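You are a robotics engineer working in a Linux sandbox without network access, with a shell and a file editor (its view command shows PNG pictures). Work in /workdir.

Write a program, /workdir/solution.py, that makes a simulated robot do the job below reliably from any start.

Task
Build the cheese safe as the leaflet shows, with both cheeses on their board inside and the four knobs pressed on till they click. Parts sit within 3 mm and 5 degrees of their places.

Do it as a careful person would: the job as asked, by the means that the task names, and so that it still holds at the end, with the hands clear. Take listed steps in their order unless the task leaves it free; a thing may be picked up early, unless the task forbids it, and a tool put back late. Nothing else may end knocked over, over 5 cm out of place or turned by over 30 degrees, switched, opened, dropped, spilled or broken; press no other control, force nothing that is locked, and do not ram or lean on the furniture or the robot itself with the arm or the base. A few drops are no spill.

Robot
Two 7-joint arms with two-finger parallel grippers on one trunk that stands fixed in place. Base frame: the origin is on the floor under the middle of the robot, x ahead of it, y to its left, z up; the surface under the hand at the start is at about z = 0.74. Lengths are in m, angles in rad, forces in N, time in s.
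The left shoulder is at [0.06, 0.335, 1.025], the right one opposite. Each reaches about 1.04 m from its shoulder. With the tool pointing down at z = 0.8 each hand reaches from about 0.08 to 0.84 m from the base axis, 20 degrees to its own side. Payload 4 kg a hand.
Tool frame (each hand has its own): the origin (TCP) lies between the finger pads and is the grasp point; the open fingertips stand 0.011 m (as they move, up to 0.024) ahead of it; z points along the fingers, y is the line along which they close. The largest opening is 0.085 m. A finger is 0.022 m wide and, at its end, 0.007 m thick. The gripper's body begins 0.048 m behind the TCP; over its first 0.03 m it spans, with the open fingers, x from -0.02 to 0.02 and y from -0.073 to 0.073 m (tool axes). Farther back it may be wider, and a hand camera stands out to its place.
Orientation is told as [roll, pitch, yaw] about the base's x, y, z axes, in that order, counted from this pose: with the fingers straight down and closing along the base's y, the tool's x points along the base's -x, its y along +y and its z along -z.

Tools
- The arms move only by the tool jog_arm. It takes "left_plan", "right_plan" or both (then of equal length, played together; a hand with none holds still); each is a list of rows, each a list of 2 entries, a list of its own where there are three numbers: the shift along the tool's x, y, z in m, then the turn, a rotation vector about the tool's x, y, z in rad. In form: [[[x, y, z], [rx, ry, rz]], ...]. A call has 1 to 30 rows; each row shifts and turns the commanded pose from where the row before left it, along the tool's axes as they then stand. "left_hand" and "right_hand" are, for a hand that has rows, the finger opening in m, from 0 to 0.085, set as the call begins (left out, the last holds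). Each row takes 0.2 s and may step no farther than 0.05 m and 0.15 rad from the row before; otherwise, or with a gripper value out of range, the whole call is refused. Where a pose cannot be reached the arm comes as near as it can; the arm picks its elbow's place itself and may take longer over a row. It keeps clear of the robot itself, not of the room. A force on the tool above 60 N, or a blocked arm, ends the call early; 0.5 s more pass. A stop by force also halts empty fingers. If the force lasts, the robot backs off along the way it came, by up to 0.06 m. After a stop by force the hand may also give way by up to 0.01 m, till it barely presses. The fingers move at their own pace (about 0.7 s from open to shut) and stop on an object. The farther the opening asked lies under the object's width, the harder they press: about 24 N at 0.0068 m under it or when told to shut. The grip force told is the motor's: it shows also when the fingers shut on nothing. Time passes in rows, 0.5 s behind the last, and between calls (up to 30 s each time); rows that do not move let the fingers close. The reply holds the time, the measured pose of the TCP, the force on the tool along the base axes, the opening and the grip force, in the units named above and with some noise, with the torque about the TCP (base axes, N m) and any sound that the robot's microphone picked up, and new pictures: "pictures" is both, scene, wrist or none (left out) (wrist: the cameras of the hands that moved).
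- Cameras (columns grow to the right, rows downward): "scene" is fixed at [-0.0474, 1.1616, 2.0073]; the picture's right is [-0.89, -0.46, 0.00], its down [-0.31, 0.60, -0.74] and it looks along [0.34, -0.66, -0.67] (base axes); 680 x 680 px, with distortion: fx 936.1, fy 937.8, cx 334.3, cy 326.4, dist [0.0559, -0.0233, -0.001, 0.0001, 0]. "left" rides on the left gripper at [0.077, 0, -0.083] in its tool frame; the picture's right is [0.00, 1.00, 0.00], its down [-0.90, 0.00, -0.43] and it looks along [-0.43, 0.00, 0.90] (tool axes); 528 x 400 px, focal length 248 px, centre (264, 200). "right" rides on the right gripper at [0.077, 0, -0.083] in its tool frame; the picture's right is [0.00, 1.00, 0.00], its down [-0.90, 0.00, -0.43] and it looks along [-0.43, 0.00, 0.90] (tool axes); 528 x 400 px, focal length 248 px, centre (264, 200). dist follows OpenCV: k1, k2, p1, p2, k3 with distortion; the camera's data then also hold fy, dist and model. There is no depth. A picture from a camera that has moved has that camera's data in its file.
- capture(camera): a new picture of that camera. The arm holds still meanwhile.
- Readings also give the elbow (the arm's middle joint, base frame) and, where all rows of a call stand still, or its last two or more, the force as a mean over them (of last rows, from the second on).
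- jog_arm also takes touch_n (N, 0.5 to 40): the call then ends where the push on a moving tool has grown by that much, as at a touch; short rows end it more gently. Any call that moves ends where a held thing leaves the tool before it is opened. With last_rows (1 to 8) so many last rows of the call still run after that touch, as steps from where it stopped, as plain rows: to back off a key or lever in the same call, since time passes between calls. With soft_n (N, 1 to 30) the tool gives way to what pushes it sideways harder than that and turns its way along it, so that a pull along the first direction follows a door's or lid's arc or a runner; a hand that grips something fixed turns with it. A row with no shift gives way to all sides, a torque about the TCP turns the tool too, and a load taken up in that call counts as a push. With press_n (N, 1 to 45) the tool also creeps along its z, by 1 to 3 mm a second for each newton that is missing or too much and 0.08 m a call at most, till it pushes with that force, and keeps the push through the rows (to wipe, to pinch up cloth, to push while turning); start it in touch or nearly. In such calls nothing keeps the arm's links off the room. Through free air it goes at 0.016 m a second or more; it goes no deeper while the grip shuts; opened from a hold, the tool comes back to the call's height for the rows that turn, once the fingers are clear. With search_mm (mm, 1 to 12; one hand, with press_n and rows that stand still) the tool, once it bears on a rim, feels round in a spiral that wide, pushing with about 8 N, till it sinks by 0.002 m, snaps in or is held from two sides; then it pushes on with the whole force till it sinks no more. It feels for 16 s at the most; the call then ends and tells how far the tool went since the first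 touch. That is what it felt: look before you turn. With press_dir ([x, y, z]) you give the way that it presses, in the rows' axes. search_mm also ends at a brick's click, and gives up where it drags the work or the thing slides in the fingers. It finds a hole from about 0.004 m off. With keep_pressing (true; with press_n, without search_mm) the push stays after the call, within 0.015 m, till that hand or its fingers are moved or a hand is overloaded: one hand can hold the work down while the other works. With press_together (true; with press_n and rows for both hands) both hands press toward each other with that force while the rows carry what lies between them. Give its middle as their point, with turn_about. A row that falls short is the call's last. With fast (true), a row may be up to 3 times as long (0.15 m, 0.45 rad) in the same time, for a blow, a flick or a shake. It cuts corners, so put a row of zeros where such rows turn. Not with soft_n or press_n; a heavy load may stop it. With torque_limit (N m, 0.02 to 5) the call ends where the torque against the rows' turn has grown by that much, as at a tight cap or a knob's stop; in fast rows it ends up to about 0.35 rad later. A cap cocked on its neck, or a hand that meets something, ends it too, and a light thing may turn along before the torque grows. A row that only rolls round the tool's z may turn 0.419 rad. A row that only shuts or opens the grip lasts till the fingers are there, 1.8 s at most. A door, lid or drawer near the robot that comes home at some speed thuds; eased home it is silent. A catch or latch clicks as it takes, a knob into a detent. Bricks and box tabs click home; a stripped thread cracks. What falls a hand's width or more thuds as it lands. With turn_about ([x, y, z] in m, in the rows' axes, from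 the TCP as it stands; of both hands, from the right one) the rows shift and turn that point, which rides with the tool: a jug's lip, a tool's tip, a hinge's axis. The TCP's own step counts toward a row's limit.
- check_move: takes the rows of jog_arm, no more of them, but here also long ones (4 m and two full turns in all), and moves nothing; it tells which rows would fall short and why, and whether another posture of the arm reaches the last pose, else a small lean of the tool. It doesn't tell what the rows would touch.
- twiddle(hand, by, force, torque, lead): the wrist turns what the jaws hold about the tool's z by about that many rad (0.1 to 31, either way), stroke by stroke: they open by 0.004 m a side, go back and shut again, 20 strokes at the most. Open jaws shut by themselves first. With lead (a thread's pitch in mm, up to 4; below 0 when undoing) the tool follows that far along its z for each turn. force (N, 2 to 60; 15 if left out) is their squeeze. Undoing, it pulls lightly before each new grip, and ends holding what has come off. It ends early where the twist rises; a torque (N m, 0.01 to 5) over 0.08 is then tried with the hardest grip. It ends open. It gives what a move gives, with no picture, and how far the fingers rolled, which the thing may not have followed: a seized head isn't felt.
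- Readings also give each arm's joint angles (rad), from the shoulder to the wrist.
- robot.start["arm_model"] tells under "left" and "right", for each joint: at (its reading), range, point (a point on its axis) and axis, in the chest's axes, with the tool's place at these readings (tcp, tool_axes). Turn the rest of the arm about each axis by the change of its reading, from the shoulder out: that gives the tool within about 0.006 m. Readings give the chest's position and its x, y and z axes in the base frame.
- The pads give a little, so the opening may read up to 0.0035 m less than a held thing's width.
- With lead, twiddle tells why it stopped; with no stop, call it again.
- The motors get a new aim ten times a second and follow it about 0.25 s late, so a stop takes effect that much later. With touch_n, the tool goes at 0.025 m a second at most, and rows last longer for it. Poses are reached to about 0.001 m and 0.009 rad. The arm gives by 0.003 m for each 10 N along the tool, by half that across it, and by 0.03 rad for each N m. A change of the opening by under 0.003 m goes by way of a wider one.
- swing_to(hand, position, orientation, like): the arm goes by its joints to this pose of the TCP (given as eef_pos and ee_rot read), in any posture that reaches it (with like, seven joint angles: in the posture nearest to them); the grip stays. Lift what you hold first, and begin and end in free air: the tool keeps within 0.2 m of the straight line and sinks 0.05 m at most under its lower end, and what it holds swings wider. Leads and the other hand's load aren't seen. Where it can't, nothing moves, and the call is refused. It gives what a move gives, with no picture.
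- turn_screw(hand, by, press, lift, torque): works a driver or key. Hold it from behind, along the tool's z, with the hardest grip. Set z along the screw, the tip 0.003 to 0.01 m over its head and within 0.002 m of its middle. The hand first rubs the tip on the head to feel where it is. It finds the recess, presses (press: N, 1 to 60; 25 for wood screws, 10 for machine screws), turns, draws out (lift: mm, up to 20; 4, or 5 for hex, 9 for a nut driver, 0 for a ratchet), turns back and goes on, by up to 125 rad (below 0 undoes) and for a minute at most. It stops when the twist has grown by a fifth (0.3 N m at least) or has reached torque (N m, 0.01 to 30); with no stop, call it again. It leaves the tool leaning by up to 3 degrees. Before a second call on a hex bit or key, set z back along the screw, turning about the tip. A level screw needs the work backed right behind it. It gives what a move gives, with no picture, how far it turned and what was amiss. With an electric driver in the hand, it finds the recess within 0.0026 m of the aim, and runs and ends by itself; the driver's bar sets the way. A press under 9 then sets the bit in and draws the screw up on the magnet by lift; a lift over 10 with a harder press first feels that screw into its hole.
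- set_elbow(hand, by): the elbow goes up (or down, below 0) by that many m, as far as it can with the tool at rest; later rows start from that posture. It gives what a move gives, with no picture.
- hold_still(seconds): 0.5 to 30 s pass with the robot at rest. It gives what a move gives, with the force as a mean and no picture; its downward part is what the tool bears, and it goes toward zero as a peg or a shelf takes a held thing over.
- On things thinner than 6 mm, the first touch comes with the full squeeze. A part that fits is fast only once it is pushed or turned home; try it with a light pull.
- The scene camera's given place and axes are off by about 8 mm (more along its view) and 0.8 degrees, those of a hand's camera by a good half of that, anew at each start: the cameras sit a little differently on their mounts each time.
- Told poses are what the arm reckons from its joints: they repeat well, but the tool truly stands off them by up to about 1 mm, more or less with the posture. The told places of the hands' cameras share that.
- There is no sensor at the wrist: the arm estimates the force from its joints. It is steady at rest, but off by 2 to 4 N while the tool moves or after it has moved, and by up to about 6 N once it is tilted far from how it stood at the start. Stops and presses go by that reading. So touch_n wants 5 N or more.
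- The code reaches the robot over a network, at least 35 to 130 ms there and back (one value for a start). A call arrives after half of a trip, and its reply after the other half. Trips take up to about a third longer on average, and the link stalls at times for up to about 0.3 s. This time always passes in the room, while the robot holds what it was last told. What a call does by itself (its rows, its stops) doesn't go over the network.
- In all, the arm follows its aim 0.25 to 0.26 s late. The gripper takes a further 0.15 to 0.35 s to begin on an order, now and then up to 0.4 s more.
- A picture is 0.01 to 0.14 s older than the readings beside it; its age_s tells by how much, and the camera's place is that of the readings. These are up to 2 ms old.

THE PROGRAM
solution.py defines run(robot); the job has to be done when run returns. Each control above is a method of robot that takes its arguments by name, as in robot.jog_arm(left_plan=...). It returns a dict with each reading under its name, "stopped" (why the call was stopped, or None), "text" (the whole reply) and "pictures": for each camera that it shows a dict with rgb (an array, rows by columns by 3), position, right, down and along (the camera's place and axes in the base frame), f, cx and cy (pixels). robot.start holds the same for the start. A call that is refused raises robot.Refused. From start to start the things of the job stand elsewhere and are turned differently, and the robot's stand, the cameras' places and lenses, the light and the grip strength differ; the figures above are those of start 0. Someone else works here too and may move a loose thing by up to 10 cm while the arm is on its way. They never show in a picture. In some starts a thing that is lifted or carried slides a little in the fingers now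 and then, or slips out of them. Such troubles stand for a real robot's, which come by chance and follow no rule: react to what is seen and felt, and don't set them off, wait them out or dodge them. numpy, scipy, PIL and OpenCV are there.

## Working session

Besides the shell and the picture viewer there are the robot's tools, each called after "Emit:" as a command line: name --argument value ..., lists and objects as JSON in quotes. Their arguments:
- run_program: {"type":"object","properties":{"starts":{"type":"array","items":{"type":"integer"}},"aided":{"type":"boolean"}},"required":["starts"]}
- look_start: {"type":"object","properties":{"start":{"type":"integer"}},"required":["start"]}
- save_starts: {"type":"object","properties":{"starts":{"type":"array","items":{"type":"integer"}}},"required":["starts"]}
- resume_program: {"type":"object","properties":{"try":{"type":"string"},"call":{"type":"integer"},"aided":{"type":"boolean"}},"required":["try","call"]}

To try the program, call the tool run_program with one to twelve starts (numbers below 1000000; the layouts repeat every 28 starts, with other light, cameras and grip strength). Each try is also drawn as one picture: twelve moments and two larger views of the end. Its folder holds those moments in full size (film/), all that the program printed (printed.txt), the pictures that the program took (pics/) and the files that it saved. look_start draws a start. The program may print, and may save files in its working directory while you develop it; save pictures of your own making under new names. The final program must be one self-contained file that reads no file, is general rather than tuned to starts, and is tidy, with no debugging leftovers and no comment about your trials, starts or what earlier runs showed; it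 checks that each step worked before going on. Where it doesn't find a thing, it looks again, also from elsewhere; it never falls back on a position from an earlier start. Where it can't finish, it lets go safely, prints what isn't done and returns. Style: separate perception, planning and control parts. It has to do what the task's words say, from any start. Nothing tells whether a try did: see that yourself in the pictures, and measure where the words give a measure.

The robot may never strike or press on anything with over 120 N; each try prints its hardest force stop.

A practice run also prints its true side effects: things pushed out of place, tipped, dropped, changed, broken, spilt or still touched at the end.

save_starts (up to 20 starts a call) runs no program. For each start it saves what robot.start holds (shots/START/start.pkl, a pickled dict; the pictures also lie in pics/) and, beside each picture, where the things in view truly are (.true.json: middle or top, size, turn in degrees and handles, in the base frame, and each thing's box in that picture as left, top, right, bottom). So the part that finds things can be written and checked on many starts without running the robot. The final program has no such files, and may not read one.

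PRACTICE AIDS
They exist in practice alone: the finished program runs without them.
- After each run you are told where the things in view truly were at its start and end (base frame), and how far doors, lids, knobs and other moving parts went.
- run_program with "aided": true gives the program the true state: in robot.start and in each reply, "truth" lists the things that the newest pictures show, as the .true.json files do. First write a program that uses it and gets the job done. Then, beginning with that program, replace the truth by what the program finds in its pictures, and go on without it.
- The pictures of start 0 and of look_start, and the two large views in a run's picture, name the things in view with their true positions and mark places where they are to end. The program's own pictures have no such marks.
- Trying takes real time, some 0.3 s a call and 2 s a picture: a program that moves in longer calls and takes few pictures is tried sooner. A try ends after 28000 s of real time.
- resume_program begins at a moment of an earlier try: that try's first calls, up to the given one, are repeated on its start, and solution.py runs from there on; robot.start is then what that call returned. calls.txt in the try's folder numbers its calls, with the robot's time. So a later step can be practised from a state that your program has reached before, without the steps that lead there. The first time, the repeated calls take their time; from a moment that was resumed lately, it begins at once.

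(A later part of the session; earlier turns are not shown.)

```bash
cd /workdir; cat dev/src/40_linkage.py; sed -n 1,270p dev/src/45_planner.py
```

```text
# ======================================================================================
# Planning
# ======================================================================================

class Linkage:
    """The joints of one arm: where they put the tool, and which angles reach a pose."""

    REACH = 0.726
    WRIST = 0.31
    BENT = np.array([0, 0.6, 0, 1.3, 0, 1.2, 0])
    ELBOW_UP = np.array([1, 1, 0, 1, 1, 1, 1])

    def __init__(self, model, chest):
        self.rest = np.array(model["at"])
        self.low, self.high = np.array(model["range"]).T
        self.points = apply(chest, model["point"])
        self.axes = unit(np.array(model["axis"]) @ chest[:3, :3].T)
        self.tool = chest @ pose(model["tcp"], turn(turn_vector(np.array(model["tool_axes"]).T)))
        self.shoulder = self.points[1]

    def chain(self, angles):
        """The tool's pose, and the axis and a point of each joint."""
        rotation, shift, axes, points = np.eye(3), np.zeros(3), [], []
        for axis, point, change in zip(self.axes, self.points, angles - self.rest):
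            axes.append(rotation @ axis)
            points.append(rotation @ point + shift)
            rotation = rotation @ turn(axis * change)
            shift = points[-1] - rotation @ point
        return pose(shift, rotation) @ self.tool, np.array(axes), np.array(points)

    def forward(self, angles):
        """The tool's pose and its Jacobian."""
        tool, axes, points = self.chain(angles)
        return tool, np.vstack([np.cross(axes, tool[:3, 3] - points).T, axes.T])

    def bones(self, angles):
        """Points along the arm, from the elbow to the back of the fingers."""
        tool, _, points = self.chain(angles)
        return np.vstack([np.linspace(points[3], points[5], 8), np.linspace(points[5], apply(tool, -0.06 * Z), 8)])

    def solve(self, target, angles, joints=np.ones(7)):
        """The angles nearest to the given ones that reach the target, or None."""
        for _ in range(40):
            tool, jacobian = self.forward(angles)
            error = np.r_[target[:3, 3] - tool[:3, 3], turn_vector(target[:3, :3] @ tool[:3, :3].T)]
            if np.abs(error).max() < 1e-3:
                return angles
            jacobian = jacobian * joints
            step = jacobian.T @ np.linalg.solve(jacobian @ jacobian.T + 1e-5 * np.eye(6), error)
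            angles = angles + step * min(1, 0.5 / np.abs(step).max())
        return None

    def allows(self, angles):
        margin = np.array([0.1, 0.1, 0.1, 0.02, 0.1, 0.08, 0.15])
        return angles is not None and np.all((angles > self.low + margin) & (angles < self.high - margin))

    def follows(self, path, angles):
        """Whether the joints stay in their ranges along a path."""
        for target in path:
            angles = self.solve(target, angles)
            if angles is None or np.any((angles < self.low + 0.015) | (angles > self.high - 0.015)):
                return False
        return True

    def posture(self, target):
        """The elbow-up angles that reach the target, or None."""
        if np.linalg.norm(self.stretch(target)) > self.REACH + 2 * MM:
            return None
        angles = self.BENT.copy()
        angles[0] = (self.bearing(target) - self.bearing(self.forward(angles)[0])) * self.axes[0, 2]
        tool, jacobian = self.forward(angles)
        angles[6] = wrapped(yaw_of(target @ inverse(tool))) * np.sign(jacobian[5, 6])
        angles = self.solve(target, angles, self.ELBOW_UP)
        return wrapped(angles) if angles is not None and self.allows(wrapped(angles)) else None

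    def stretch(self, tool):
        """From the shoulder to the wrist."""
        return tool[..., :3, 3] - self.WRIST * tool[..., :3, 2] - self.shoulder

    def bearing(self, tool):
        stretch = self.stretch(tool)
        return np.arctan2(stretch[..., 1], stretch[..., 0])

    def eased(self, tool):
        """The pose, leaned about its TCP as little as it takes to come within reach."""
        for _ in range(60):
            stretch = self.stretch(tool)
            if np.linalg.norm(stretch) <= self.REACH:
                break
            tool = turned(tool, unit(np.cross(tool[:3, 2], stretch)) * DEG, tool[:3, 3])
        return tool


@dataclass(eq=False)
class Grip:
    """Where the point between the pads sits in a thing's frame, and how wide the thing is there.

    A pinch takes a panel's rail from the flat side, with one fingertip down on the gauze; outward is
    the way along the tool's y to the other finger. For other grips it is zero.
    """
    pads: np.ndarray
    width: float
    opening: float
    cost: float = 0.0
    outward: int = 0

    @cached_property
    def tool(self):
        return self.pads @ inverse(pads_in_tool(self.width))

    @cached_property
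    def onset(self):
        """Where the tool is brought with open fingers; for a pinch just off the panel, with the outer finger ahead."""
        if not self.outward:
            return self.tool
        return turned(self.tool @ pose(-6 * MM * Z), self.outward * 7 * DEG * self.tool[:3, 0], apply(self.pads, 4 * MM * Z))


def pads_in_tool(width):
    return pose((fingertip(width) - 10 * MM) * Z)


@dataclass(eq=False)
class Handling:
    """How a kind of part is gripped and how deep it goes into its seat; the measures are in mm."""
    name: str
    heights: tuple
    widths: tuple
    spare: float
    depth: float
    steepest: float = 60
    lean: float = 0

    def spread(self, heights, pitches, back=0.0, frame=np.eye(4)):
        """Grips at headings all round a part; the later heights and the pitches that hide its foot cost more."""
        grips = []
        for (index, width), pitch, height in itertools.product(enumerate(self.widths), pitches, heights):
            pads = hand_pose(height * MM * Z, 2 * np.pi * index / len(self.widths), pitch * DEG) @ pose(-back * MM * Z)
            cost = max(pitch - self.steepest, 0) / 20 + 0.2 * heights.index(height) + back / 20
            grips.append(Grip(frame @ pads, width * MM, (width + self.spare) * MM, cost))
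        return grips

    @cached_property
    def grips(self):
        """The grips by which the part goes into its seat."""
        return self.spread(self.heights, range(-40, 61, 5))

    @cached_property
    def rescues(self):
        """The grips by which it is taken up after a fall; those for posts and panels leave the top to the other hand."""
        shape = PARTS[self.name]
        if shape is POST:
            plain = replace(self, steepest=180)
            return [grip for back in (0, 3) for grip in plain.spread((42, 32), np.r_[-130:-45:10, 50:135:10], back)]
        if "panel" not in self.name:
            return self.spread(self.heights, range(-40, 66, 5), 4.5) + self.grips
        length, grips = shape.size[0], []
        rails = [(np.array([x, 0, 6 * MM]), -Z) for x in (0, -0.25 * length, 0.25 * length)]
        rails += [(np.array([side * (length / 2 - 6 * MM), 0, 25 * MM]), side * X) for side in (-1, 1)]
        for index, (point, out) in enumerate(rails):
            for face, way in itertools.product((Y, -Y), (1, -1)):
                across = np.c_[np.cross(way * out, face), way * out, face]
                grips.append(Grip(pose(point - 9 * MM * face, across), 12 * MM, 18 * MM, 0.8 + 0.15 * min(index, 3), way))
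            for way, pitch, deep in itertools.product((1, -1), (-25, 0, 25), (6, 0)):
                edgeways = np.c_[np.cross(way * Y, -out), way * Y, -out] @ turn(pitch * DEG * Y)
                grips.append(Grip(pose(point - deep * MM * out, edgeways), 6 * MM, 22 * MM, 0.2 * (deep == 0)))
        return grips


HANDLING = {handling.name: handling for handling in (
    Handling("board", heights=(22, 26), widths=(44, 14) * 2, spare=24, depth=5),
    Handling("cheese", heights=(13.5, 17), widths=(44.5,) * 24, spare=22, depth=0),
    Handling("post", heights=(78, 88), widths=(22,) * 4, spare=14, depth=TENON, steepest=15),
    Handling("short panel", heights=(68, 80), widths=(6, 6), spare=16, depth=90, steepest=5, lean=13 * DEG),
    Handling("long panel", heights=(68, 80), widths=(6, 6), spare=16, depth=90, steepest=5, lean=13 * DEG),
    Handling("roof", heights=(25, 32), widths=(32,) * 24, spare=24, depth=21),
    Handling("knob", heights=(14, 18), widths=(23,) * 24, spare=22, depth=12))}


@dataclass(eq=False)
class Seat:
    """A place for a part: its pose on the carrier (or on the table), and the seats whose parts guide it there."""
    name: str
    carrier: Thing
    offset: np.ndarray
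    guides: tuple = ()
    part: Thing = None
    done: bool = False
    clicked: bool = False

    @property
    def drawn(self):
        """The pose for the part, as the leaflet draws it."""
        return self.carrier.pose @ self.offset if self.carrier else self.offset

    @property
    def goal(self):
        """The pose for the part, after where its guides really stand."""
        goal, guides = self.drawn, [guide for guide in self.guides if guide.part]
        if not guides:
            return goal
        tops = [guide.part.shape.size[2] * Z for guide in guides]
        meant = np.array([apply(guide.drawn, top) @ (1, 1j, 0) for guide, top in zip(guides, tops)])
        found = np.array([apply(guide.part.pose, top) @ (1, 1j, 0) for guide, top in zip(guides, tops)])
        yaw = np.angle(np.vdot(meant - meant.mean(), found - found.mean()))
        shift = found.mean() - meant.mean()
        return shifted(turned(goal, yaw * Z, goal[:3, 3]), (shift.real, shift.imag, 0))

    @property
    def spins(self):
        """The turns about the upright with which the part may sit here."""
        ways = PARTS[self.name].symmetry if self.carrier else 0
        ways = 4 if self.carrier and self.carrier.shape is POST_RACK else ways
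        return np.linspace(0, 2 * np.pi, ways or 24, endpoint=False)

    def spun(self, spin):
        goal = self.goal
        return turned(goal, spin * Z, apply(goal, PARTS[self.name].centre))

    @property
    def depth(self):
        """How far the part goes in."""
        if not self.carrier:
            return 0
        return (HANDLING[self.name].depth if self.carrier.shape is BASE else TENON) * MM

    @property
    def hover(self):
        """How far above its goal the part is clear of all that it has to pass."""
        return self.depth + (29 if self.guides and "panel" in self.name else 15) * MM

    def holds(self, part, distance=2.5 * MM, angle=4 * DEG):
        """Whether a part is in this place."""
        error, shape = inverse(self.goal) @ part.pose, part.shape
        twisted = abs(wrapped(shape.symmetry * yaw_of(error))) / max(shape.symmetry, 1)
        return np.linalg.norm(apply(error, shape.centre) - shape.centre) < distance and max(tilt_of(error), twisted) < angle


def leaflet_seats(base):
    """The seats in the order of the leaflet's steps; within a step, the farthest comes first."""
    def seat(name, x, y, z, yaw=0.0, guides=()):
        return Seat(name, base, upright(x * MM, y * MM, z * MM, yaw), tuple(guides))

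    def panel(name, index):
        ends = posts[index - 1], posts[index]
        return seat(name, *(CORNERS[index - 1] + CORNERS[index]) / 2, BASE_TOP, (index + 1) * np.pi / 2, ends)

    eaves = BASE_TOP - TENON + POST_TOP
    board = [seat("board", 0, 0, BASE_TOP)]
    cheeses = [seat("cheese", x, 0, BASE_TOP + 8, guides=board) for x in (-34, 34)]
    posts = [seat("post", *at, BASE_TOP - TENON, index * np.pi / 2) for index, at in enumerate(CORNERS)]
    knobs = [seat("knob", *at, eaves + PLATE, guides=[post]) for at, post in zip(CORNERS, posts)]
    steps = [board, cheeses, posts, [panel("short panel", 0), panel("short panel", 2)],
             [panel("long panel", 1), panel("long panel", 3)], [seat("roof", 0, 0, eaves, guides=posts)], knobs]
    return [seat for step in steps for seat in sorted(step, key=lambda seat: -seat.drawn[0, 3])]


@dataclass
class Pick:
    """Which arm takes which thing by which grip."""
    cost: float
    arm: "Arm"
    thing: Thing
    grip: Grip


@dataclass
class Transfer(Pick):
    """A pick and the seat that it leads to; with a giver, the other arm hands the thing over at the meeting pose."""
    seat: Seat
    spin: float
    giver: Pick = None
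    meeting: np.ndarray = None


class Load(NamedTuple):
    """A thing in the hand, its pose in the tool frame, the grip that was meant, and its pose before it was taken."""
    thing: Thing
    hold: np.ndarray
    grip: Grip
    origin: np.ndarray

    @property
    def actual(self):
        """The grip as it is now."""
        return replace(self.grip, pads=inverse(self.hold) @ pads_in_tool(self.grip.width), outward=0)


class Relief:
    """How high the table and the things on it stand, on a grid; the things are widened by a margin."""

    CELL = 5 * MM
    CORNER = np.array([-0.5, -1.5])

    def __init__(self, floor, points, margin):
        heights = np.full((400, 600), floor)
        np.maximum.at(heights, self.cells(points), points[:, 2])
        reach = 2 * round(margin / self.CELL) + 1
        self.heights = cv2.dilate(heights, cv2.getStructuringElement(cv2.MORPH_ELLIPSE, (reach, reach)))

    def cells(self, points):
        return tuple(np.clip(((points[:, :2] - self.CORNER) / self.CELL).astype(int), 0, (399, 599)).T)

    def depth(self, points):
        """How far the points have to rise to be above it all."""
        return np.max(self.heights[self.cells(points)] - points[:, 2])


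class Paths:
    """Finds ways for the hands among the things on the bench."""

    CLEAR = 20 * MM
    SAG = 20 * MM

    def __init__(self, bench):
        self.bench = bench

    def points(self, *without):
        return np.vstack([thing.skin for thing in self.bench.things if thing not in without])

    def relief(self, *without):
        return Relief(self.bench.height, self.points(*without), self.CLEAR)

    def route(self, linkage, angles, start, end, opening, load=None):
        """A path that crosses just over all things on the way, and one that comes down from there to the end; or None.

        A load is kept low, so that it doesn't fall far, but with room under it to slide in the fingers.
        """
        relief, body, lowest = self.relief(load and load.thing), hand_points(opening), 0
        if not load:
            lowest = max(start[2, 3], end[2, 3], self.points(*self.bench.named("leaflet"))[:, 2].max() + 0.05)

        def height(tool):
            eased = linkage.eased(tool)
            sunk = relief.depth(apply(eased @ load.hold, load.thing.shape.skin)) + self.SAG if load else -np.inf
            return max(tool[2, 3] + max(relief.depth(apply(eased, body)), sunk) + self.CLEAR, lowest)

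        least = yaw_of(end @ inverse(start))
        for spin in (least, least - np.copysign(2 * np.pi, least)):
            unspun = turned(end, -spin * Z, end[:3, 3])
            count = int(max(gap(start, end)[0] / (0.019 if load else 0.04), (abs(spin) + gap(start, unspun)[1]) / 0.13)) + 1
            across = [between(start, unspun, share) for share in np.linspace(0, 1, count + 1)]
            across = [turned(tool, spin * Z * index / count, tool[:3, 3]) for index, tool in enumerate(across)]
            heights = ndimage.maximum_filter1d([height(tool) for tool in across], 3)
            heights[[0, -1]] = np.maximum(heights[[0, -1]], (start[2, 3], end[2, 3]))
            heights = np.max(heights - 0.025 * np.abs(np.subtract.outer(*[np.arange(count + 1)] * 2)), axis=1)
            across = [shifted(tool, (z - tool[2, 3]) * Z) for tool, z in zip(across, heights)]
            over, down = ([linkage.eased(tool) for tool in stepped(leg, 0.04, 0.14)] for leg in ([start, *across], [across[-1], end]))
            if linkage.follows(over + down, angles):
                return over, down
        return None

    def lookouts(self, arms, point):
        """Poses from which a hand camera shows the table round a point from several sides, each with its arm."""
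        relief, found = self.relief(), []
        for heading in np.array([0, 115, -115]) * DEG:
            tool = hand_pose((*point[:2], self.bench.height + 0.2), heading) @ pose(0.05 * X)
            arm = min(arms, key=lambda arm: np.linalg.norm(arm.linkage.stretch(tool)))
            tool = shifted(tool, max(relief.depth(apply(arm.linkage.eased(tool), hand_points(0.085))) + 0.05, 0) * Z)
            if arm.linkage.posture(arm.linkage.eased(tool)) is not None:
                found.append((arm, arm.linkage.eased(tool)))
```

```bash
cd /workdir; sed -n 270,520p dev/src/45_planner.py; cat dev/src/50_control.py
```

```text
                found.append((arm, arm.linkage.eased(tool)))
        return sorted(found, key=lambda lookout: lookout[0].outward)

    def watchposts(self, watcher, worker, point):
        """Poses from which one arm's camera shows the flat side of what the other holds about a point, the best first."""
        relief, bones, posts = self.relief(), worker.linkage.bones(worker.angles), []
        for heading, pitch, distance in itertools.product(range(-165, 181, 15), (55, 40), (0.22, 0.28)):
            tool = hand_pose(point, heading * DEG, pitch * DEG) @ pose(-distance * Z)
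            facing = abs(tool[:3, 2] @ worker.tool[:3, 1])
            if facing > 0.3 and relief.depth(apply(tool, hand_points(0.085))) < -0.07:
                if (angles := watcher.linkage.posture(tool)) is not None:
                    way = np.linspace(watcher.angles, angles, 9)
                    apart = min(cdist(watcher.linkage.bones(step), bones).min() for step in way)
                    posts += [(facing + 4 * min(apart, 0.26) - 4 * distance, tool)] * int(apart > 0.19)
        return [tool for _, tool in sorted(posts, key=lambda post: -post[0])]


class Planner(Paths):
    """Chooses arms, grips and the places by way of which a part gets to its seat."""

    DRAW = 25 * MM
    REACH_IN = 90 * MM

    def strain(self, linkage, tools, rise, lean=0.0):
        """How awkward each of some poses is, coming straight down by rise; endless where it is out of reach."""
        stretch = linkage.stretch(tools)
        over = np.maximum(np.linalg.norm(stretch, axis=-1), np.linalg.norm(stretch + rise * Z, axis=-1)) - linkage.REACH
        wrist = wrapped(np.arctan2(tools[..., 1, 0], tools[..., 0, 0]) - linkage.bearing(tools))
        tilt = np.arccos(np.clip(-tools[..., 2, 2], -1, 1))
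        cost = tilt ** 2 + 0.01 * wrist ** 2 + 3 * np.maximum(over + 0.015, 0) + 15 * np.maximum(over, 0)
        possible = (over <= lean * linkage.WRIST) & (tilt < 66 * DEG) & (np.abs(tools[..., 2, 1]) < 0.8)
        return np.where(possible, cost + 2 * tools[..., 2, 1] ** 2, np.inf)

    def taking(self, arm, thing, grips):
        """The strain of taking a thing by each of some grips."""
        tools = thing.pose @ np.array([grip.tool for grip in grips])
        return self.strain(arm.linkage, tools, self.DRAW, HANDLING[thing.name].lean) + [grip.cost for grip in grips]

    def setting(self, arm, seat, grips, hover):
        """The strain of filling a seat, for each of its spins and each of some grips."""
        places = np.array([seat.spun(spin) for spin in seat.spins])
        return self.strain(arm.linkage, places[:, None] @ np.array([grip.tool for grip in grips]), hover)

    def crowding(self, arm, thing, place, grip, rise, holder):
        """A cost for how near the hand comes to things on its way down to a grip; endless where it can't go."""
        linkage, tool, boxes = arm.linkage, place @ grip.onset, hand_boxes(grip.opening)
        tools = [linkage.eased(shifted(tool, up * lane(tool))) for up in (0, 0.012, 0.025, 0.05, 0.08, 0.12, 0.17)]
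        corners = np.vstack([box_corners(box) for box in (*boxes, *finger_boxes(grip.width)[:2])])
        if apply(tools[0], corners)[:, 2].min() < self.bench.height + MM:
            return np.inf
        close = np.vstack([apply(place, thing.shape.skin), *([holder.skin] if holder else [])])
        others, room = self.points(thing, holder), 12 * MM
        for index, frame in enumerate(map(inverse, tools)):
            room = box_distance(boxes, apply(frame, others), room)
            if room < 2 * MM or index < 3 and box_distance(boxes, apply(frame, close), 2 * MM) < MM:
                return np.inf
        if linkage.posture(tools[0]) is None or linkage.posture(linkage.eased(shifted(tool, rise * Z))) is None:
            return np.inf
        return (12 * MM - room) ** 2 * 4e3

    def transfer(self, arms, things, seat, grips, hover=None):
        """The easiest way for one arm to bring one of the things, which are alike, to a seat; None if there is none."""
        hover, options, known, best = seat.hover if hover is None else hover, [], {}, None
        for arm, thing in itertools.product(arms, things):
            costs = self.setting(arm, seat, grips, hover) + self.taking(arm, thing, grips)
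            options += [Transfer(costs[row, column], arm, thing, grips[column], seat, spin)
                        for row, spin in enumerate(seat.spins) for column in np.flatnonzero(np.isfinite(costs[row]))]

        def crowding(option, place, rise, holder):
            key = option.arm, option.thing, tuple((place @ option.grip.tool)[:3].round(3).ravel() + 0)
            if key not in known:
                known[key] = self.crowding(option.arm, option.thing, place, option.grip, rise, holder)
            return known[key]

        for option in sorted(options, key=lambda option: option.cost):
            if best and option.cost > best.cost - 0.02:
                break
            option.cost += crowding(option, option.thing.pose, self.DRAW, option.thing.holder)
            if np.isfinite(option.cost):
                option.cost += crowding(option, seat.spun(option.spin), hover, seat.carrier)
            if option.cost < (best.cost if best else np.inf):
                best = option
        return best

    def allows(self, plan, grip):
        """Whether a transfer can be carried through with another grip."""
        seat, place = plan.seat, plan.seat.spun(plan.spin)
        strain = self.strain(plan.arm.linkage, place @ grip.tool, seat.hover)
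        return np.isfinite(strain + self.crowding(plan.arm, plan.thing, place, grip, seat.hover, seat.carrier))

    def picks(self, arm, thing, grips):
        """The easiest few ways for an arm to take a thing up."""
        costs = self.taking(arm, thing, grips)
        picks = (Pick(costs[index] + self.crowding(arm, thing, thing.pose, grips[index], self.DRAW, thing.holder),
                      arm, thing, grips[index]) for index in np.argsort(costs) if np.isfinite(costs[index]))
        return easiest(picks)

    def placings(self, arm, thing, seat, grips):
        """The easiest few ways for an arm that has a thing in its hand to put it into a seat."""
        costs, spins = self.setting(arm, seat, grips, seat.hover) + [grip.cost for grip in grips], seat.spins
        cells = [cell for cell in zip(*np.unravel_index(np.argsort(costs, axis=None), costs.shape)) if np.isfinite(costs[cell])]
        return easiest(Transfer(costs[row, at] + self.crowding(arm, thing, seat.spun(spins[row]), grips[at], seat.hover, seat.carrier),
                                arm, thing, grips[at], seat, spins[row]) for row, at in cells)

    def meeting(self, giver, taker):
        """A pose in free air, as low as may be, at which one hand can take a thing from the other; or None."""
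        left, right = (pick.grip.tool for pick in sorted((giver, taker), key=lambda pick: -pick.arm.outward))
        coming = [taker.grip.tool @ pose(-back * Z) for back in np.linspace(0, self.REACH_IN, 4)]
        for tool in coming:
            fingers = apply(inverse(giver.grip.tool) @ tool, hand_points(taker.grip.opening))
            if box_distance(hand_boxes(giver.grip.opening), fingers) < 12 * MM:
                return None
        ahead, across = unit(left[:3, 2] + right[:3, 2]), unit(left[:3, 2] - right[:3, 2])
        own = pose((left[:3, 3] + right[:3, 3]) / 2, np.c_[np.cross(across, ahead), across, ahead])
        hands = [(giver.arm, giver.grip.tool), (taker.arm, coming[0]), (taker.arm, coming[-1])]
        body = np.vstack([giver.thing.shape.skin, *[apply(tool, hand_points(0.04)) for _, tool in hands]])
        relief, options = self.relief(giver.thing), []
        for x, y, heading, lean in itertools.product((0.45, 0.53, 0.61), (-0.12, 0, 0.12), (0, -0.4, 0.4), (0.2, 0.6, 1.0)):
            place = hand_pose((x, y, 1), heading, lean) @ inverse(own)
            place = shifted(place, (relief.depth(apply(place, body)) + 0.05) * Z)
            strain = sum(np.linalg.norm(arm.linkage.stretch(place @ tool)) for arm, tool in hands)
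            options.append((place[2, 3] + 0.05 * abs(heading) + 0.1 * abs(strain - 1.5), place))
        for _, place in sorted(options, key=lambda option: option[0]):
            postures = [arm.linkage.posture(place @ tool) for arm, tool in hands]
            if all(angles is not None and abs(angles[5]) < 1.85 and abs(angles[6]) < 2.6 for angles in postures):
                return place
        return None

    def handover(self, arms, thing, seat):
        """The easiest way for one arm to take a thing up and for the other to bring it to a seat; or None."""
        handling, pairs = HANDLING[thing.name], []
        for giver, taker in itertools.permutations(arms):
            picks = self.picks(giver, thing, handling.rescues)
            pairs += itertools.product(picks, self.placings(taker, thing, seat, handling.grips) if picks else ())
        for pick, placing in sorted(pairs, key=lambda pair: pair[0].cost + pair[1].cost):
            if (meeting := self.meeting(pick, placing)) is not None:
                return replace(placing, cost=pick.cost + placing.cost, giver=pick, meeting=meeting)
        return None

    def rack_seats(self, thing):
        """The free places for a part in its rack."""
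        racks = {rack.name: rack for rack in self.bench.things}
        seats = [Seat(part.name, racks[part.holder.name], part.pose) for group in kit(0) for part in group[1:]]
        return [seat for seat in seats if seat.name == thing.name
                and not any(seat.holds(other, 15 * MM, np.pi) for other in self.bench.besides(thing) if other.name == thing.name)]

    def table_seats(self, thing, attitude):
        """Some handy places on the table with room round them, for a thing that is turned like that."""
        shape, radius = thing.shape, np.linalg.norm(thing.shape.size) / 2
        spots = np.array(list(itertools.product(np.arange(0.35, 0.85, 0.02), np.arange(-0.6, 0.6, 0.02))))
        room = np.minimum(cKDTree(self.points(thing)[:, :2]).query(spots)[0], list(map(self.bench.margin, spots))) - radius
        costs = np.where(room > 10 * MM, np.linalg.norm(spots - (0.5, 0), axis=1) - 5 * np.minimum(room, 0.05), np.inf)
        resting = pose(rotation=attitude[:3, :3]) @ pose(-shape.centre)
        height, seats = self.bench.height - apply(resting, shape.skin)[:, 2].min(), []
        while len(seats) < 6 and np.isfinite(costs.min()):
            spot = spots[costs.argmin()]
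            seats.append(Seat(thing.name, None, shifted(resting, (*spot, height))))
            costs[np.linalg.norm(spots - spot, axis=1) < 0.1] = np.inf
        return seats

    def stowage(self, arm, load):
        """How to put the thing in the hand aside; None if there is no room."""
        thing, slender = load.thing, load.thing.shape is POST or "panel" in load.thing.name
        standing = self.rack_seats(thing) if slender else self.table_seats(thing, np.eye(4))
        for seats in (standing, self.table_seats(thing, load.origin)):
            placings = [placing for seat in seats for placing in self.placings(arm, thing, seat, [load.actual])]
            if placings:
                return min(placings, key=lambda placing: placing.cost)
        return None

    def first_move(self, arms, thing, seat, relays=2):
        """How to begin bringing a thing to a seat, if need be by way of its rack, the other hand or the table; or None."""
        handling, racked = HANDLING[thing.name], self.rack_seats(thing)
        if tilt_of(thing.pose) < 30 * DEG and (plan := self.transfer(arms, [thing], seat, handling.grips)):
            return plan
        if thing.holder or not any(self.picks(arm, thing, handling.rescues) for arm in arms):
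            return None
        for target in [seat, *racked] if racked else ():
            if plan := self.handover(arms, thing, target):
                return plan
        for attitude, rest in [(np.eye(4), 0)] * (relays > 0 and not racked) + [(thing.pose, 1)] * (relays > 1 and thing.fallen):
            for spare in self.table_seats(thing, attitude):
                if plan := self.transfer(arms, [thing], spare, handling.rescues):
                    with thing.supposed(spare.spun(plan.spin)):
                        if self.first_move(arms, thing, seat, rest):
                            return plan
        return None

    def rescue(self, arms, thing, seat):
        """The first move for a thing that lies about, whichever way up it is best regarded; or None."""
        plans = []
        for label in (thing.pose, thing.pose @ thing.shape.flip)[:1 + (thing.shape.reversible and thing.fallen)]:
            with thing.supposed(label):
                if plan := self.first_move(arms, thing, seat):
                    plans.append((plan.cost + 2 * (plan.seat is not seat) + tilt_of(plan.seat.goal), label, plan))
        _, thing.pose, plan = min(plans, key=lambda entry: entry[0], default=(0, thing.pose, None))
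        return plan

    def shifts(self, carrier, longest):
        """The shifts by which a thing can slide over the table without meeting another, the shortest first."""
        points = self.points(*self.bench.family(carrier))

        def leeway(shift):
            place = shifted(carrier.pose, shift)
            corners = apply(place, box_corners(carrier.shape.boxes[0]))
            return min(box_distance(carrier.shape.boxes, apply(inverse(place), points)), *map(self.bench.margin, corners))

        least = min(12 * MM, leeway(0 * X) - MM)
        directions = [turn(angle * DEG * Z) @ X for angle in range(0, 360, 15)]
        for length in np.linspace(0, longest, round(longest / 0.01) + 1)[1:]:
            directions = [direction for direction in directions if leeway(length * direction) > least]
            yield from (length * direction for direction in directions)

    def base_shift(self, arms, base, seats):
        """How to slide the base so that the arms can fill all the seats; no shift where they can as it stands."""
        tools = [np.array([seat.spun(spin) for spin in seat.spins])[:, None]
                 @ np.array([grip.tool for grip in HANDLING[seat.name].grips]) for seat in seats]

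        def hardest(shift):
            return max(min(self.strain(arm.linkage, pose(shift) @ poses, seat.hover).min() for arm in arms)
                       for seat, poses in zip(seats, tools))

        if hardest(0 * X) < 0.45:
            return 0 * X
        nearer = [shift for shift in self.shifts(base, 0.16) if shift[0] < 0]
        return min([0 * X, *nearer], key=lambda shift: min(hardest(shift), 9) + 2 * np.linalg.norm(shift))

    def way_clearing(self, arms, things, seat, racks):
        """A rack and a small shift of it after which one of the things can be brought to the seat; or None."""
        best, cost = None, np.inf
        for rack in racks:
            if min(np.linalg.norm(thing.centre - rack.centre) for thing in things) > 0.3:
                continue
            for shift in [shift for shift in self.shifts(rack, 0.044) if np.linalg.norm(shift) > 0.04]:
                self.bench.move(rack, pose(shift))
                transfer = self.transfer(arms, things, seat, HANDLING[seat.name].grips)
                self.bench.move(rack, pose(-shift))
                if transfer and transfer.cost < cost:
                    best, cost = (rack, shift), transfer.cost
        return best


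def easiest(options, count=10):
    """The first few options that are possible at all, by their cost."""
    possible = (option for option in options if np.isfinite(option.cost))
    return sorted(itertools.islice(possible, count), key=lambda option: option.cost)


# ======================================================================================
# Control
# ======================================================================================

class Arm:
    """One arm: its readings, its camera, and the motions that it makes."""

    DOWN = np.diag([-1.0, 1, -1])

    def __init__(self, robot, side):
        start = robot.start
        self.robot, self.side, self.outward = robot, side, 1 if side == "left" else -1
        self.linkage = Linkage(start["arm_model"][side], pose(start["chest position"], np.array(start["chest axes"]).T))
        self.camera, self.sounds = Camera(), []
        self.read(start)
        self.aim = self.tool

    def read(self, reply):
        own = {name.split("_", 1)[1]: value for name, value in reply.items() if name.startswith(self.side + "_")}
        self.tool = pose(own["eef_pos"], Rotation.from_euler("xyz", own["ee_rot"]).as_matrix() @ self.DOWN)
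        self.angles, self.force = np.array(own["joint angles"]), np.array(own["force"])
        self.opening, self.squeeze = own["width"], own["finger_force"]
        self.stopped = reply.get("stopped")
        self.sounds += re.findall(r"\w+", str(reply.get("heard", "")))
        if picture := (reply.get("pictures") or {}).get(self.side):
            self.view = View(picture, self.camera, self.tool, self.opening)

    def call(self, name, **arguments):
        try:
            self.read(getattr(self.robot, name)(**arguments))
        except self.robot.Refused as refusal:
            raise Mishap(f"the {self.side} arm refused a move: {refusal}") from refusal

    def swing(self, target):
        """Goes by the joints to a pose in free air, elbow up."""
        angles = self.linkage.posture(target)
        if angles is None:
            raise Mishap(f"the {self.side} arm can't reach there")
        self.call("swing_to", hand=self.side, position=target[:3, 3].tolist(), like=angles.tolist(),
                  orientation=Rotation.from_matrix(target[:3, :3] @ self.DOWN).as_euler("xyz").tolist())
        self.aim = self.tool if self.stopped else target

    def follow(self, *path, opening=None, pace=0.045, rest=1, look=False, **options):
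        """Moves the tool along a path and rests for some rows; tells whether it came to the end."""
        poses = stepped([self.aim, *path], pace, 0.14)
        poses += [(poses or [self.aim])[-1]] * rest
        if opening is not None:
            options[self.side + "_hand"] = float(np.clip(opening, 0, 0.085))
        while poses:
            part, poses = poses[:30], poses[30:]
            steps = [inverse(a) @ b for a, b in zip([self.aim, *part], part)]
            options[self.side + "_plan"] = [[step[:3, 3].tolist(), turn_vector(step[:3, :3]).tolist()] for step in steps]
            self.call("jog_arm", **options, **({"pictures": "wrist"} if look and not poses else {}))
            stopped, short = self.stopped, np.max(np.divide(gap(self.tool, part[-1]), (6 * MM, 0.04)))
            if stopped and "left the tool" in stopped:
                self.call("hold_still", seconds=0.8)
            self.aim = self.tool if stopped or short > 1 else part[-1]
            if stopped or short > 2.5:
                return False
            if poses and short > 1:
                poses = stepped([self.aim, poses[0]], pace, 0.14) + poses[1:]
        return True

    def look(self):
        self.follow(look=True)
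        return self.view

    def lift(self, height, **options):
        """Goes straight up, or down, leaning only where the reach calls for it."""
        path = stepped([self.aim, shifted(self.aim, height * Z)], 0.02, 1)
        return self.follow(*map(self.linkage.eased, path), **options)

    def holds(self, width):
        """Whether the fingers press on something of about that width."""
        return self.squeeze > 1 and abs(self.opening - width) < min(width / 2, 5 * MM)

    def corrected(self, target):
        """The aim that brings the tool to the target, if the arm stands off its aim as it does now."""
        return target @ inverse(self.tool) @ self.aim

    def shut(self):
        self.follow(opening=0, rest=6)

    def open(self, opening):
        self.follow(opening=opening, rest=5)

    def grip_gently(self, width):
        """Closes the fingers on a soft thing in small steps, till they just hold it."""
        for under in np.arange(1.5, 4.5, 0.3) * MM:
            self.follow(opening=width - under, rest=4)
            if self.squeeze > 2.5:
                return

    def press(self, force, **options):
        """Pushes straight down with that force."""
        self.follow(press_n=force, press_dir=(-Z @ self.aim[:3, :3]).tolist(), rest=10, **options)
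        self.aim = self.tool
```

```bash
cd /workdir; sed -n 1,280p dev/src/60_job.py
```

```text
# ======================================================================================
# The job
# ======================================================================================

class Worker:
    """Both arms at the bench: getting about, and finding things."""

    SURVEYS = ((((0.62, 0.06, 1.12), 0, 25), ((0.66, 0.02, 1.04), -90, 10),
                ((0.62, -0.04, 1.02), 90, 10), ((0.56, -0.12, 1.02), -140, 0)),
               (((0.56, 0.22, 1.06), -20, 15), ((0.68, -0.1, 1.04), 10, 20),
                ((0.5, 0.05, 1.04), 140, 0), ((0.46, -0.05, 1.04), -60, 5)))

    def __init__(self, robot):
        self.arms = [Arm(robot, "left"), Arm(robot, "right")]
        self.arm, self.helper = self.arms
        self.bench = Bench()
        self.planner = Planner(self.bench)
        self.load = None
        self.watched = None

    @property
    def free_air(self):
        """The height from which on a hand may swing."""
        return self.bench.height + (0.33 if self.load else 0.25)

    def rise(self, arm, height):
        if height - arm.aim[2, 3] > 5 * MM:
            arm.lift(height - arm.aim[2, 3], rest=0)

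    def park(self, arm):
        place = hand_pose((0.36, arm.outward * 0.56, 1.08), arm.outward * 0.6)
        if gap(arm.tool, place)[0] > 0.02:
            self.rise(arm, self.bench.height + 0.25)
            arm.swing(place)

    def use(self, arm):
        """Makes room for one arm by parking the other."""
        if self.watched:
            self.park(self.helper)
        self.arm, self.helper = self.arms if arm is self.arms[0] else self.arms[::-1]
        self.watched = None
        self.park(self.helper)

    def carry(self):
        """Brings the model of the held thing along with the hand, if it is still there."""
        if self.load:
            thing, hold, grip, _ = self.load
            thing.pose = self.arm.tool @ hold
            if not self.arm.holds(grip.width):
                self.load = None
                thing.pose = shifted(thing.pose, (self.bench.height - thing.skin[:, 2].min()) * Z)
                raise Mishap(f"the {thing.name} fell out of the fingers", thing)

    def move(self, *path, **options):
        """Follows a path on which nothing should be met."""
        arrived = self.arm.follow(*path, **options)
        self.carry()
        if not arrived:
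            raise Mishap(f"the {self.arm.side} arm was stopped on its way")

    def cross(self, end, opening=None, look=False):
        """Goes over all things till the hand is above a pose; gives the rest of the way down."""
        arm = self.arm
        route = self.planner.route(arm.linkage, arm.angles, arm.aim, end, round(opening or arm.opening, 3), self.load)
        if route is None or not self.load and abs(arm.angles[2]) > 0.35:
            above = shifted(end, max(self.free_air - end[2, 3], 0) * Z)
            self.rise(arm, self.free_air)
            self.carry()
            arm.swing(arm.linkage.eased(above))
            route = [], [arm.linkage.eased(tool) for tool in stepped([above, end], 0.04, 1)]
        self.move(*route[0], opening=opening, pace=0.033 if self.load else 0.048, look=look)
        return route[1]

    def travel(self, end, opening=None):
        """Goes over all things to a pose, feeling its way down, and looks from there."""
        self.move(*self.cross(end, opening), touch_n=12, look=True)

    def overview(self, survey):
        """Pictures of the whole table, from both hands."""
        views = []
        for arm, middle in zip(self.arms, (0.15, -0.3)):
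            self.use(arm)
            self.rise(arm, self.free_air)
            for (x, y, z), heading, pitch in survey:
                arm.swing(hand_pose((x, middle + arm.outward * y, z), arm.outward * heading * DEG, pitch * DEG))
                views.append(arm.look())
        return views

    def survey(self, study):
        """Has a method of the bench study the whole table, from more sides if it misses something."""
        views = []
        for survey in self.SURVEYS:
            views += self.overview(survey)
            missing = study(views)
            if not missing:
                return
        raise Mishap("not found: " + ", ".join(missing))

    def look_round(self, thing):
        """Studies the table round a thing from several sides."""
        views = []
        for arm, lookout in self.planner.lookouts(self.arms, thing.centre):
            with suppress(Mishap):
                self.use(arm)
                self.travel(lookout, 0.085)
                views.append(arm.view)
        if views:
            self.bench.review(views, 0.15)

    def search(self, thing):
        """Looks for a thing that has been moved or dropped: from round about, and else all over the table."""
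        before = thing.centre
        self.look_round(thing)
        if thing.astray:
            self.survey(self.bench.review)
        if thing.fallen and np.linalg.norm((thing.centre - before)[:2]) > 0.08:
            thing.astray = True
            self.look_round(thing)
            thing.astray = False

    def see(self, thing):
        """Updates a thing, and what it stands in, from the last view, in which it has to be about where it was."""
        if thing.holder:
            self.see(thing.holder)
        found = self.bench.track(thing, [self.arm.view])
        if found.bad:
            raise Mishap(f"the {thing.name} isn't where it was", thing)
        thing.astray = False
        return found

    def watch(self, seat):
        """Has the other arm look at a seat from the side."""
        if seat.carrier and not self.watched:
            point = apply(seat.goal, PARTS[seat.name].centre) + 0.75 * seat.hover * Z
            for post in self.planner.watchposts(self.helper, self.arm, point)[:5]:
                with suppress(Mishap):
                    self.helper.swing(post)
                    self.watched = seat.carrier
                    return

    def views(self):
        """The last view, and one from the arm that watches, made to agree with it on where the carrier stands."""
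        if self.watched:
            side = self.helper.look()
            found = self.bench.discord(self.watched, side)
            if found.good:
                side.told = inverse(found.change) @ side.told
                return [self.arm.view, side]
        return [self.arm.view]


class Handler(Worker):
    """Takes things up and puts them into seats."""

    def reach(self, pick):
        """Brings the open fingers round a thing."""
        arm, thing, grip = pick.arm, pick.thing, pick.grip
        way = lane(thing.pose @ grip.onset)

        def grasp(rise=0.0):
            return arm.linkage.eased(shifted(thing.pose @ grip.onset, rise * way))

        def check(leeway):
            planned = grasp()
            self.see(thing)
            if gap(planned, grasp())[0] > leeway:
                raise Mishap(f"the {thing.name} has been moved")

        above = np.max((thing.skin - (thing.pose @ grip.pads)[:3, 3]) @ way) + 35 * MM
        self.use(arm)
        self.travel(grasp(above), grip.opening)
        check(12 * MM)
        arm.follow(grasp(above - 20 * MM), rest=0)
        if arm.follow(grasp(), touch_n=10, look=True):
            check(4 * MM)
            if gap(arm.tool, grasp())[0] > 1.5 * MM:
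                arm.follow(arm.corrected(grasp()))
        elif not thing.fallen or gap(arm.tool, grasp())[0] > 4 * MM:
            arm.follow(shifted(arm.aim, above * way))
            raise Mishap(f"the hand met something at the {thing.name}", thing)
        else:
            arm.follow(shifted(arm.aim, 1.5 * MM * way))

    def gripped(self, pick):
        """The load of a hand that has just shut: the pads have centred the thing and turned it square to them."""
        error = inverse(pick.arm.tool) @ pick.thing.pose @ pick.grip.tool
        error = pose(error[:3, 3] * (X + Z), turn(turn_vector(error[:3, :3]) * Y))
        return Load(pick.thing, error @ inverse(pick.grip.tool), pick.grip, pick.thing.pose)

    def take(self, pick):
        """Grips a thing and draws it out of its place."""
        arm, thing, grip = pick.arm, pick.thing, pick.grip
        self.reach(pick)
        if grip.outward:
            arm.follow(arm.aim @ pose(12 * MM * Z), touch_n=5, rest=3)
        if thing.shape is CHEESE:
            arm.grip_gently(grip.width)
        else:
            arm.shut()
        if not arm.holds(grip.width):
            arm.open(grip.opening)
            arm.follow(arm.linkage.eased(shifted(arm.aim, 0.05 * lane(arm.aim))))
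            raise Mishap(f"the fingers missed the {thing.name}", thing)
        load = self.gripped(pick)
        arm.follow(arm.linkage.eased(shifted(arm.aim, Planner.DRAW * lane(arm.aim))), pace=0.008, rest=2)
        if not arm.holds(grip.width):
            raise Mishap(f"the {thing.name} slipped out", thing)
        thing.holder, self.load = None, load

    def see_load(self):
        """Measures how the thing sits in the hand."""
        self.carry()
        thing, _, grip, _ = self.load
        pads = self.arm.tool @ pads_in_tool(grip.width)
        if self.bench.track_held(thing, self.views(), pads, rolls=thing.shape is KNOB or grip.outward).bad:
            raise Mishap(f"the {thing.name} isn't to be made out in the hand")
        self.load = self.load._replace(hold=inverse(self.arm.tool) @ thing.pose)

    def hand_over(self, plan):
        """Passes the held thing to the other hand."""
        giver, taker, thing = self.arm, plan.arm, plan.thing
        self.travel(plan.meeting @ inverse(self.load.hold))
        self.see_load()
        self.move(plan.meeting @ inverse(self.load.hold), pace=0.01)
        taker.swing(thing.pose @ plan.grip.tool @ pose(-Planner.REACH_IN * Z))
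        for back in (65 * MM, 0):
            arrived = taker.follow(thing.pose @ plan.grip.tool @ pose(-back * Z), opening=plan.grip.opening, touch_n=7, look=True)
            if (found := self.bench.discord(thing, taker.view)).good:
                thing.pose = found.change @ thing.pose
        if arrived:
            taker.shut()
        if not (arrived and taker.holds(plan.grip.width)):
            taker.open(plan.grip.opening)
            taker.follow(taker.aim @ pose(-Planner.REACH_IN * Z))
            raise Mishap(f"the {thing.name} couldn't be handed over")
        self.load = self.gripped(plan)._replace(origin=self.load.origin)
        giver.open(plan.giver.grip.opening)
        giver.follow(giver.aim @ pose(-Planner.REACH_IN * Z), pace=0.015)
        self.use(taker)

    def above(self, plan, rise, skew):
        """The tool's pose for the held thing that far above its goal, turned by skew about the end that is in view."""
        tool = shifted(plan.seat.spun(plan.spin) @ inverse(self.load.hold), rise * Z)
        return turned(tool, skew * Z, apply(tool, 0.05 * X))

    def see_seat(self, seat):
        if seat.carrier:
            self.see(seat.carrier)
        for guide in seat.guides:
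            self.bench.track_guide(guide.part, guide.drawn, self.arm.view)

    def line_up(self, plan, skew):
        """Brings the held thing down to just above the mouth of its seat, measuring both on the way."""
        arm, seat, skin = self.arm, plan.seat, plan.thing.shape.skin
        for rise in (seat.hover, seat.depth + 3 * MM):
            target = self.above(plan, rise, skew)
            sink = plan.thing.skin[:, 2].min() - apply(target @ self.load.hold, skin)[:, 2].min()
            self.move(arm.linkage.eased(shifted(target, max(sink, 0) * Z)), target, touch_n=8, look=True)
            if seat.name != "roof":
                self.see_seat(seat)
            self.see_load()
        target, foot = self.above(plan, seat.depth + 3 * MM, skew), apply(self.load.hold, skin[skin[:, 2] < 5 * MM])
        for _ in range(3):
            astray = np.linalg.norm((apply(arm.tool, foot) - apply(target, foot))[:, :2], axis=1).max()
            if astray < 0.8 * MM and gap(arm.tool, target)[1] < 0.012:
                break
            arm.follow(between(arm.aim, arm.corrected(target), 0.7))

    def still_up(self, seat):
        """How far the held thing is above its goal."""
        self.carry()
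        return self.load.thing.centre[2] - apply(seat.goal, self.load.thing.shape.centre)[2]

    def push(self, seat, force):
        """Lowers the held thing till it bears; tells how far it then is above its goal."""
        self.arm.follow(shifted(self.arm.aim, -(self.still_up(seat) + 6 * MM) * Z), touch_n=force, rest=2)
        return self.still_up(seat)
```

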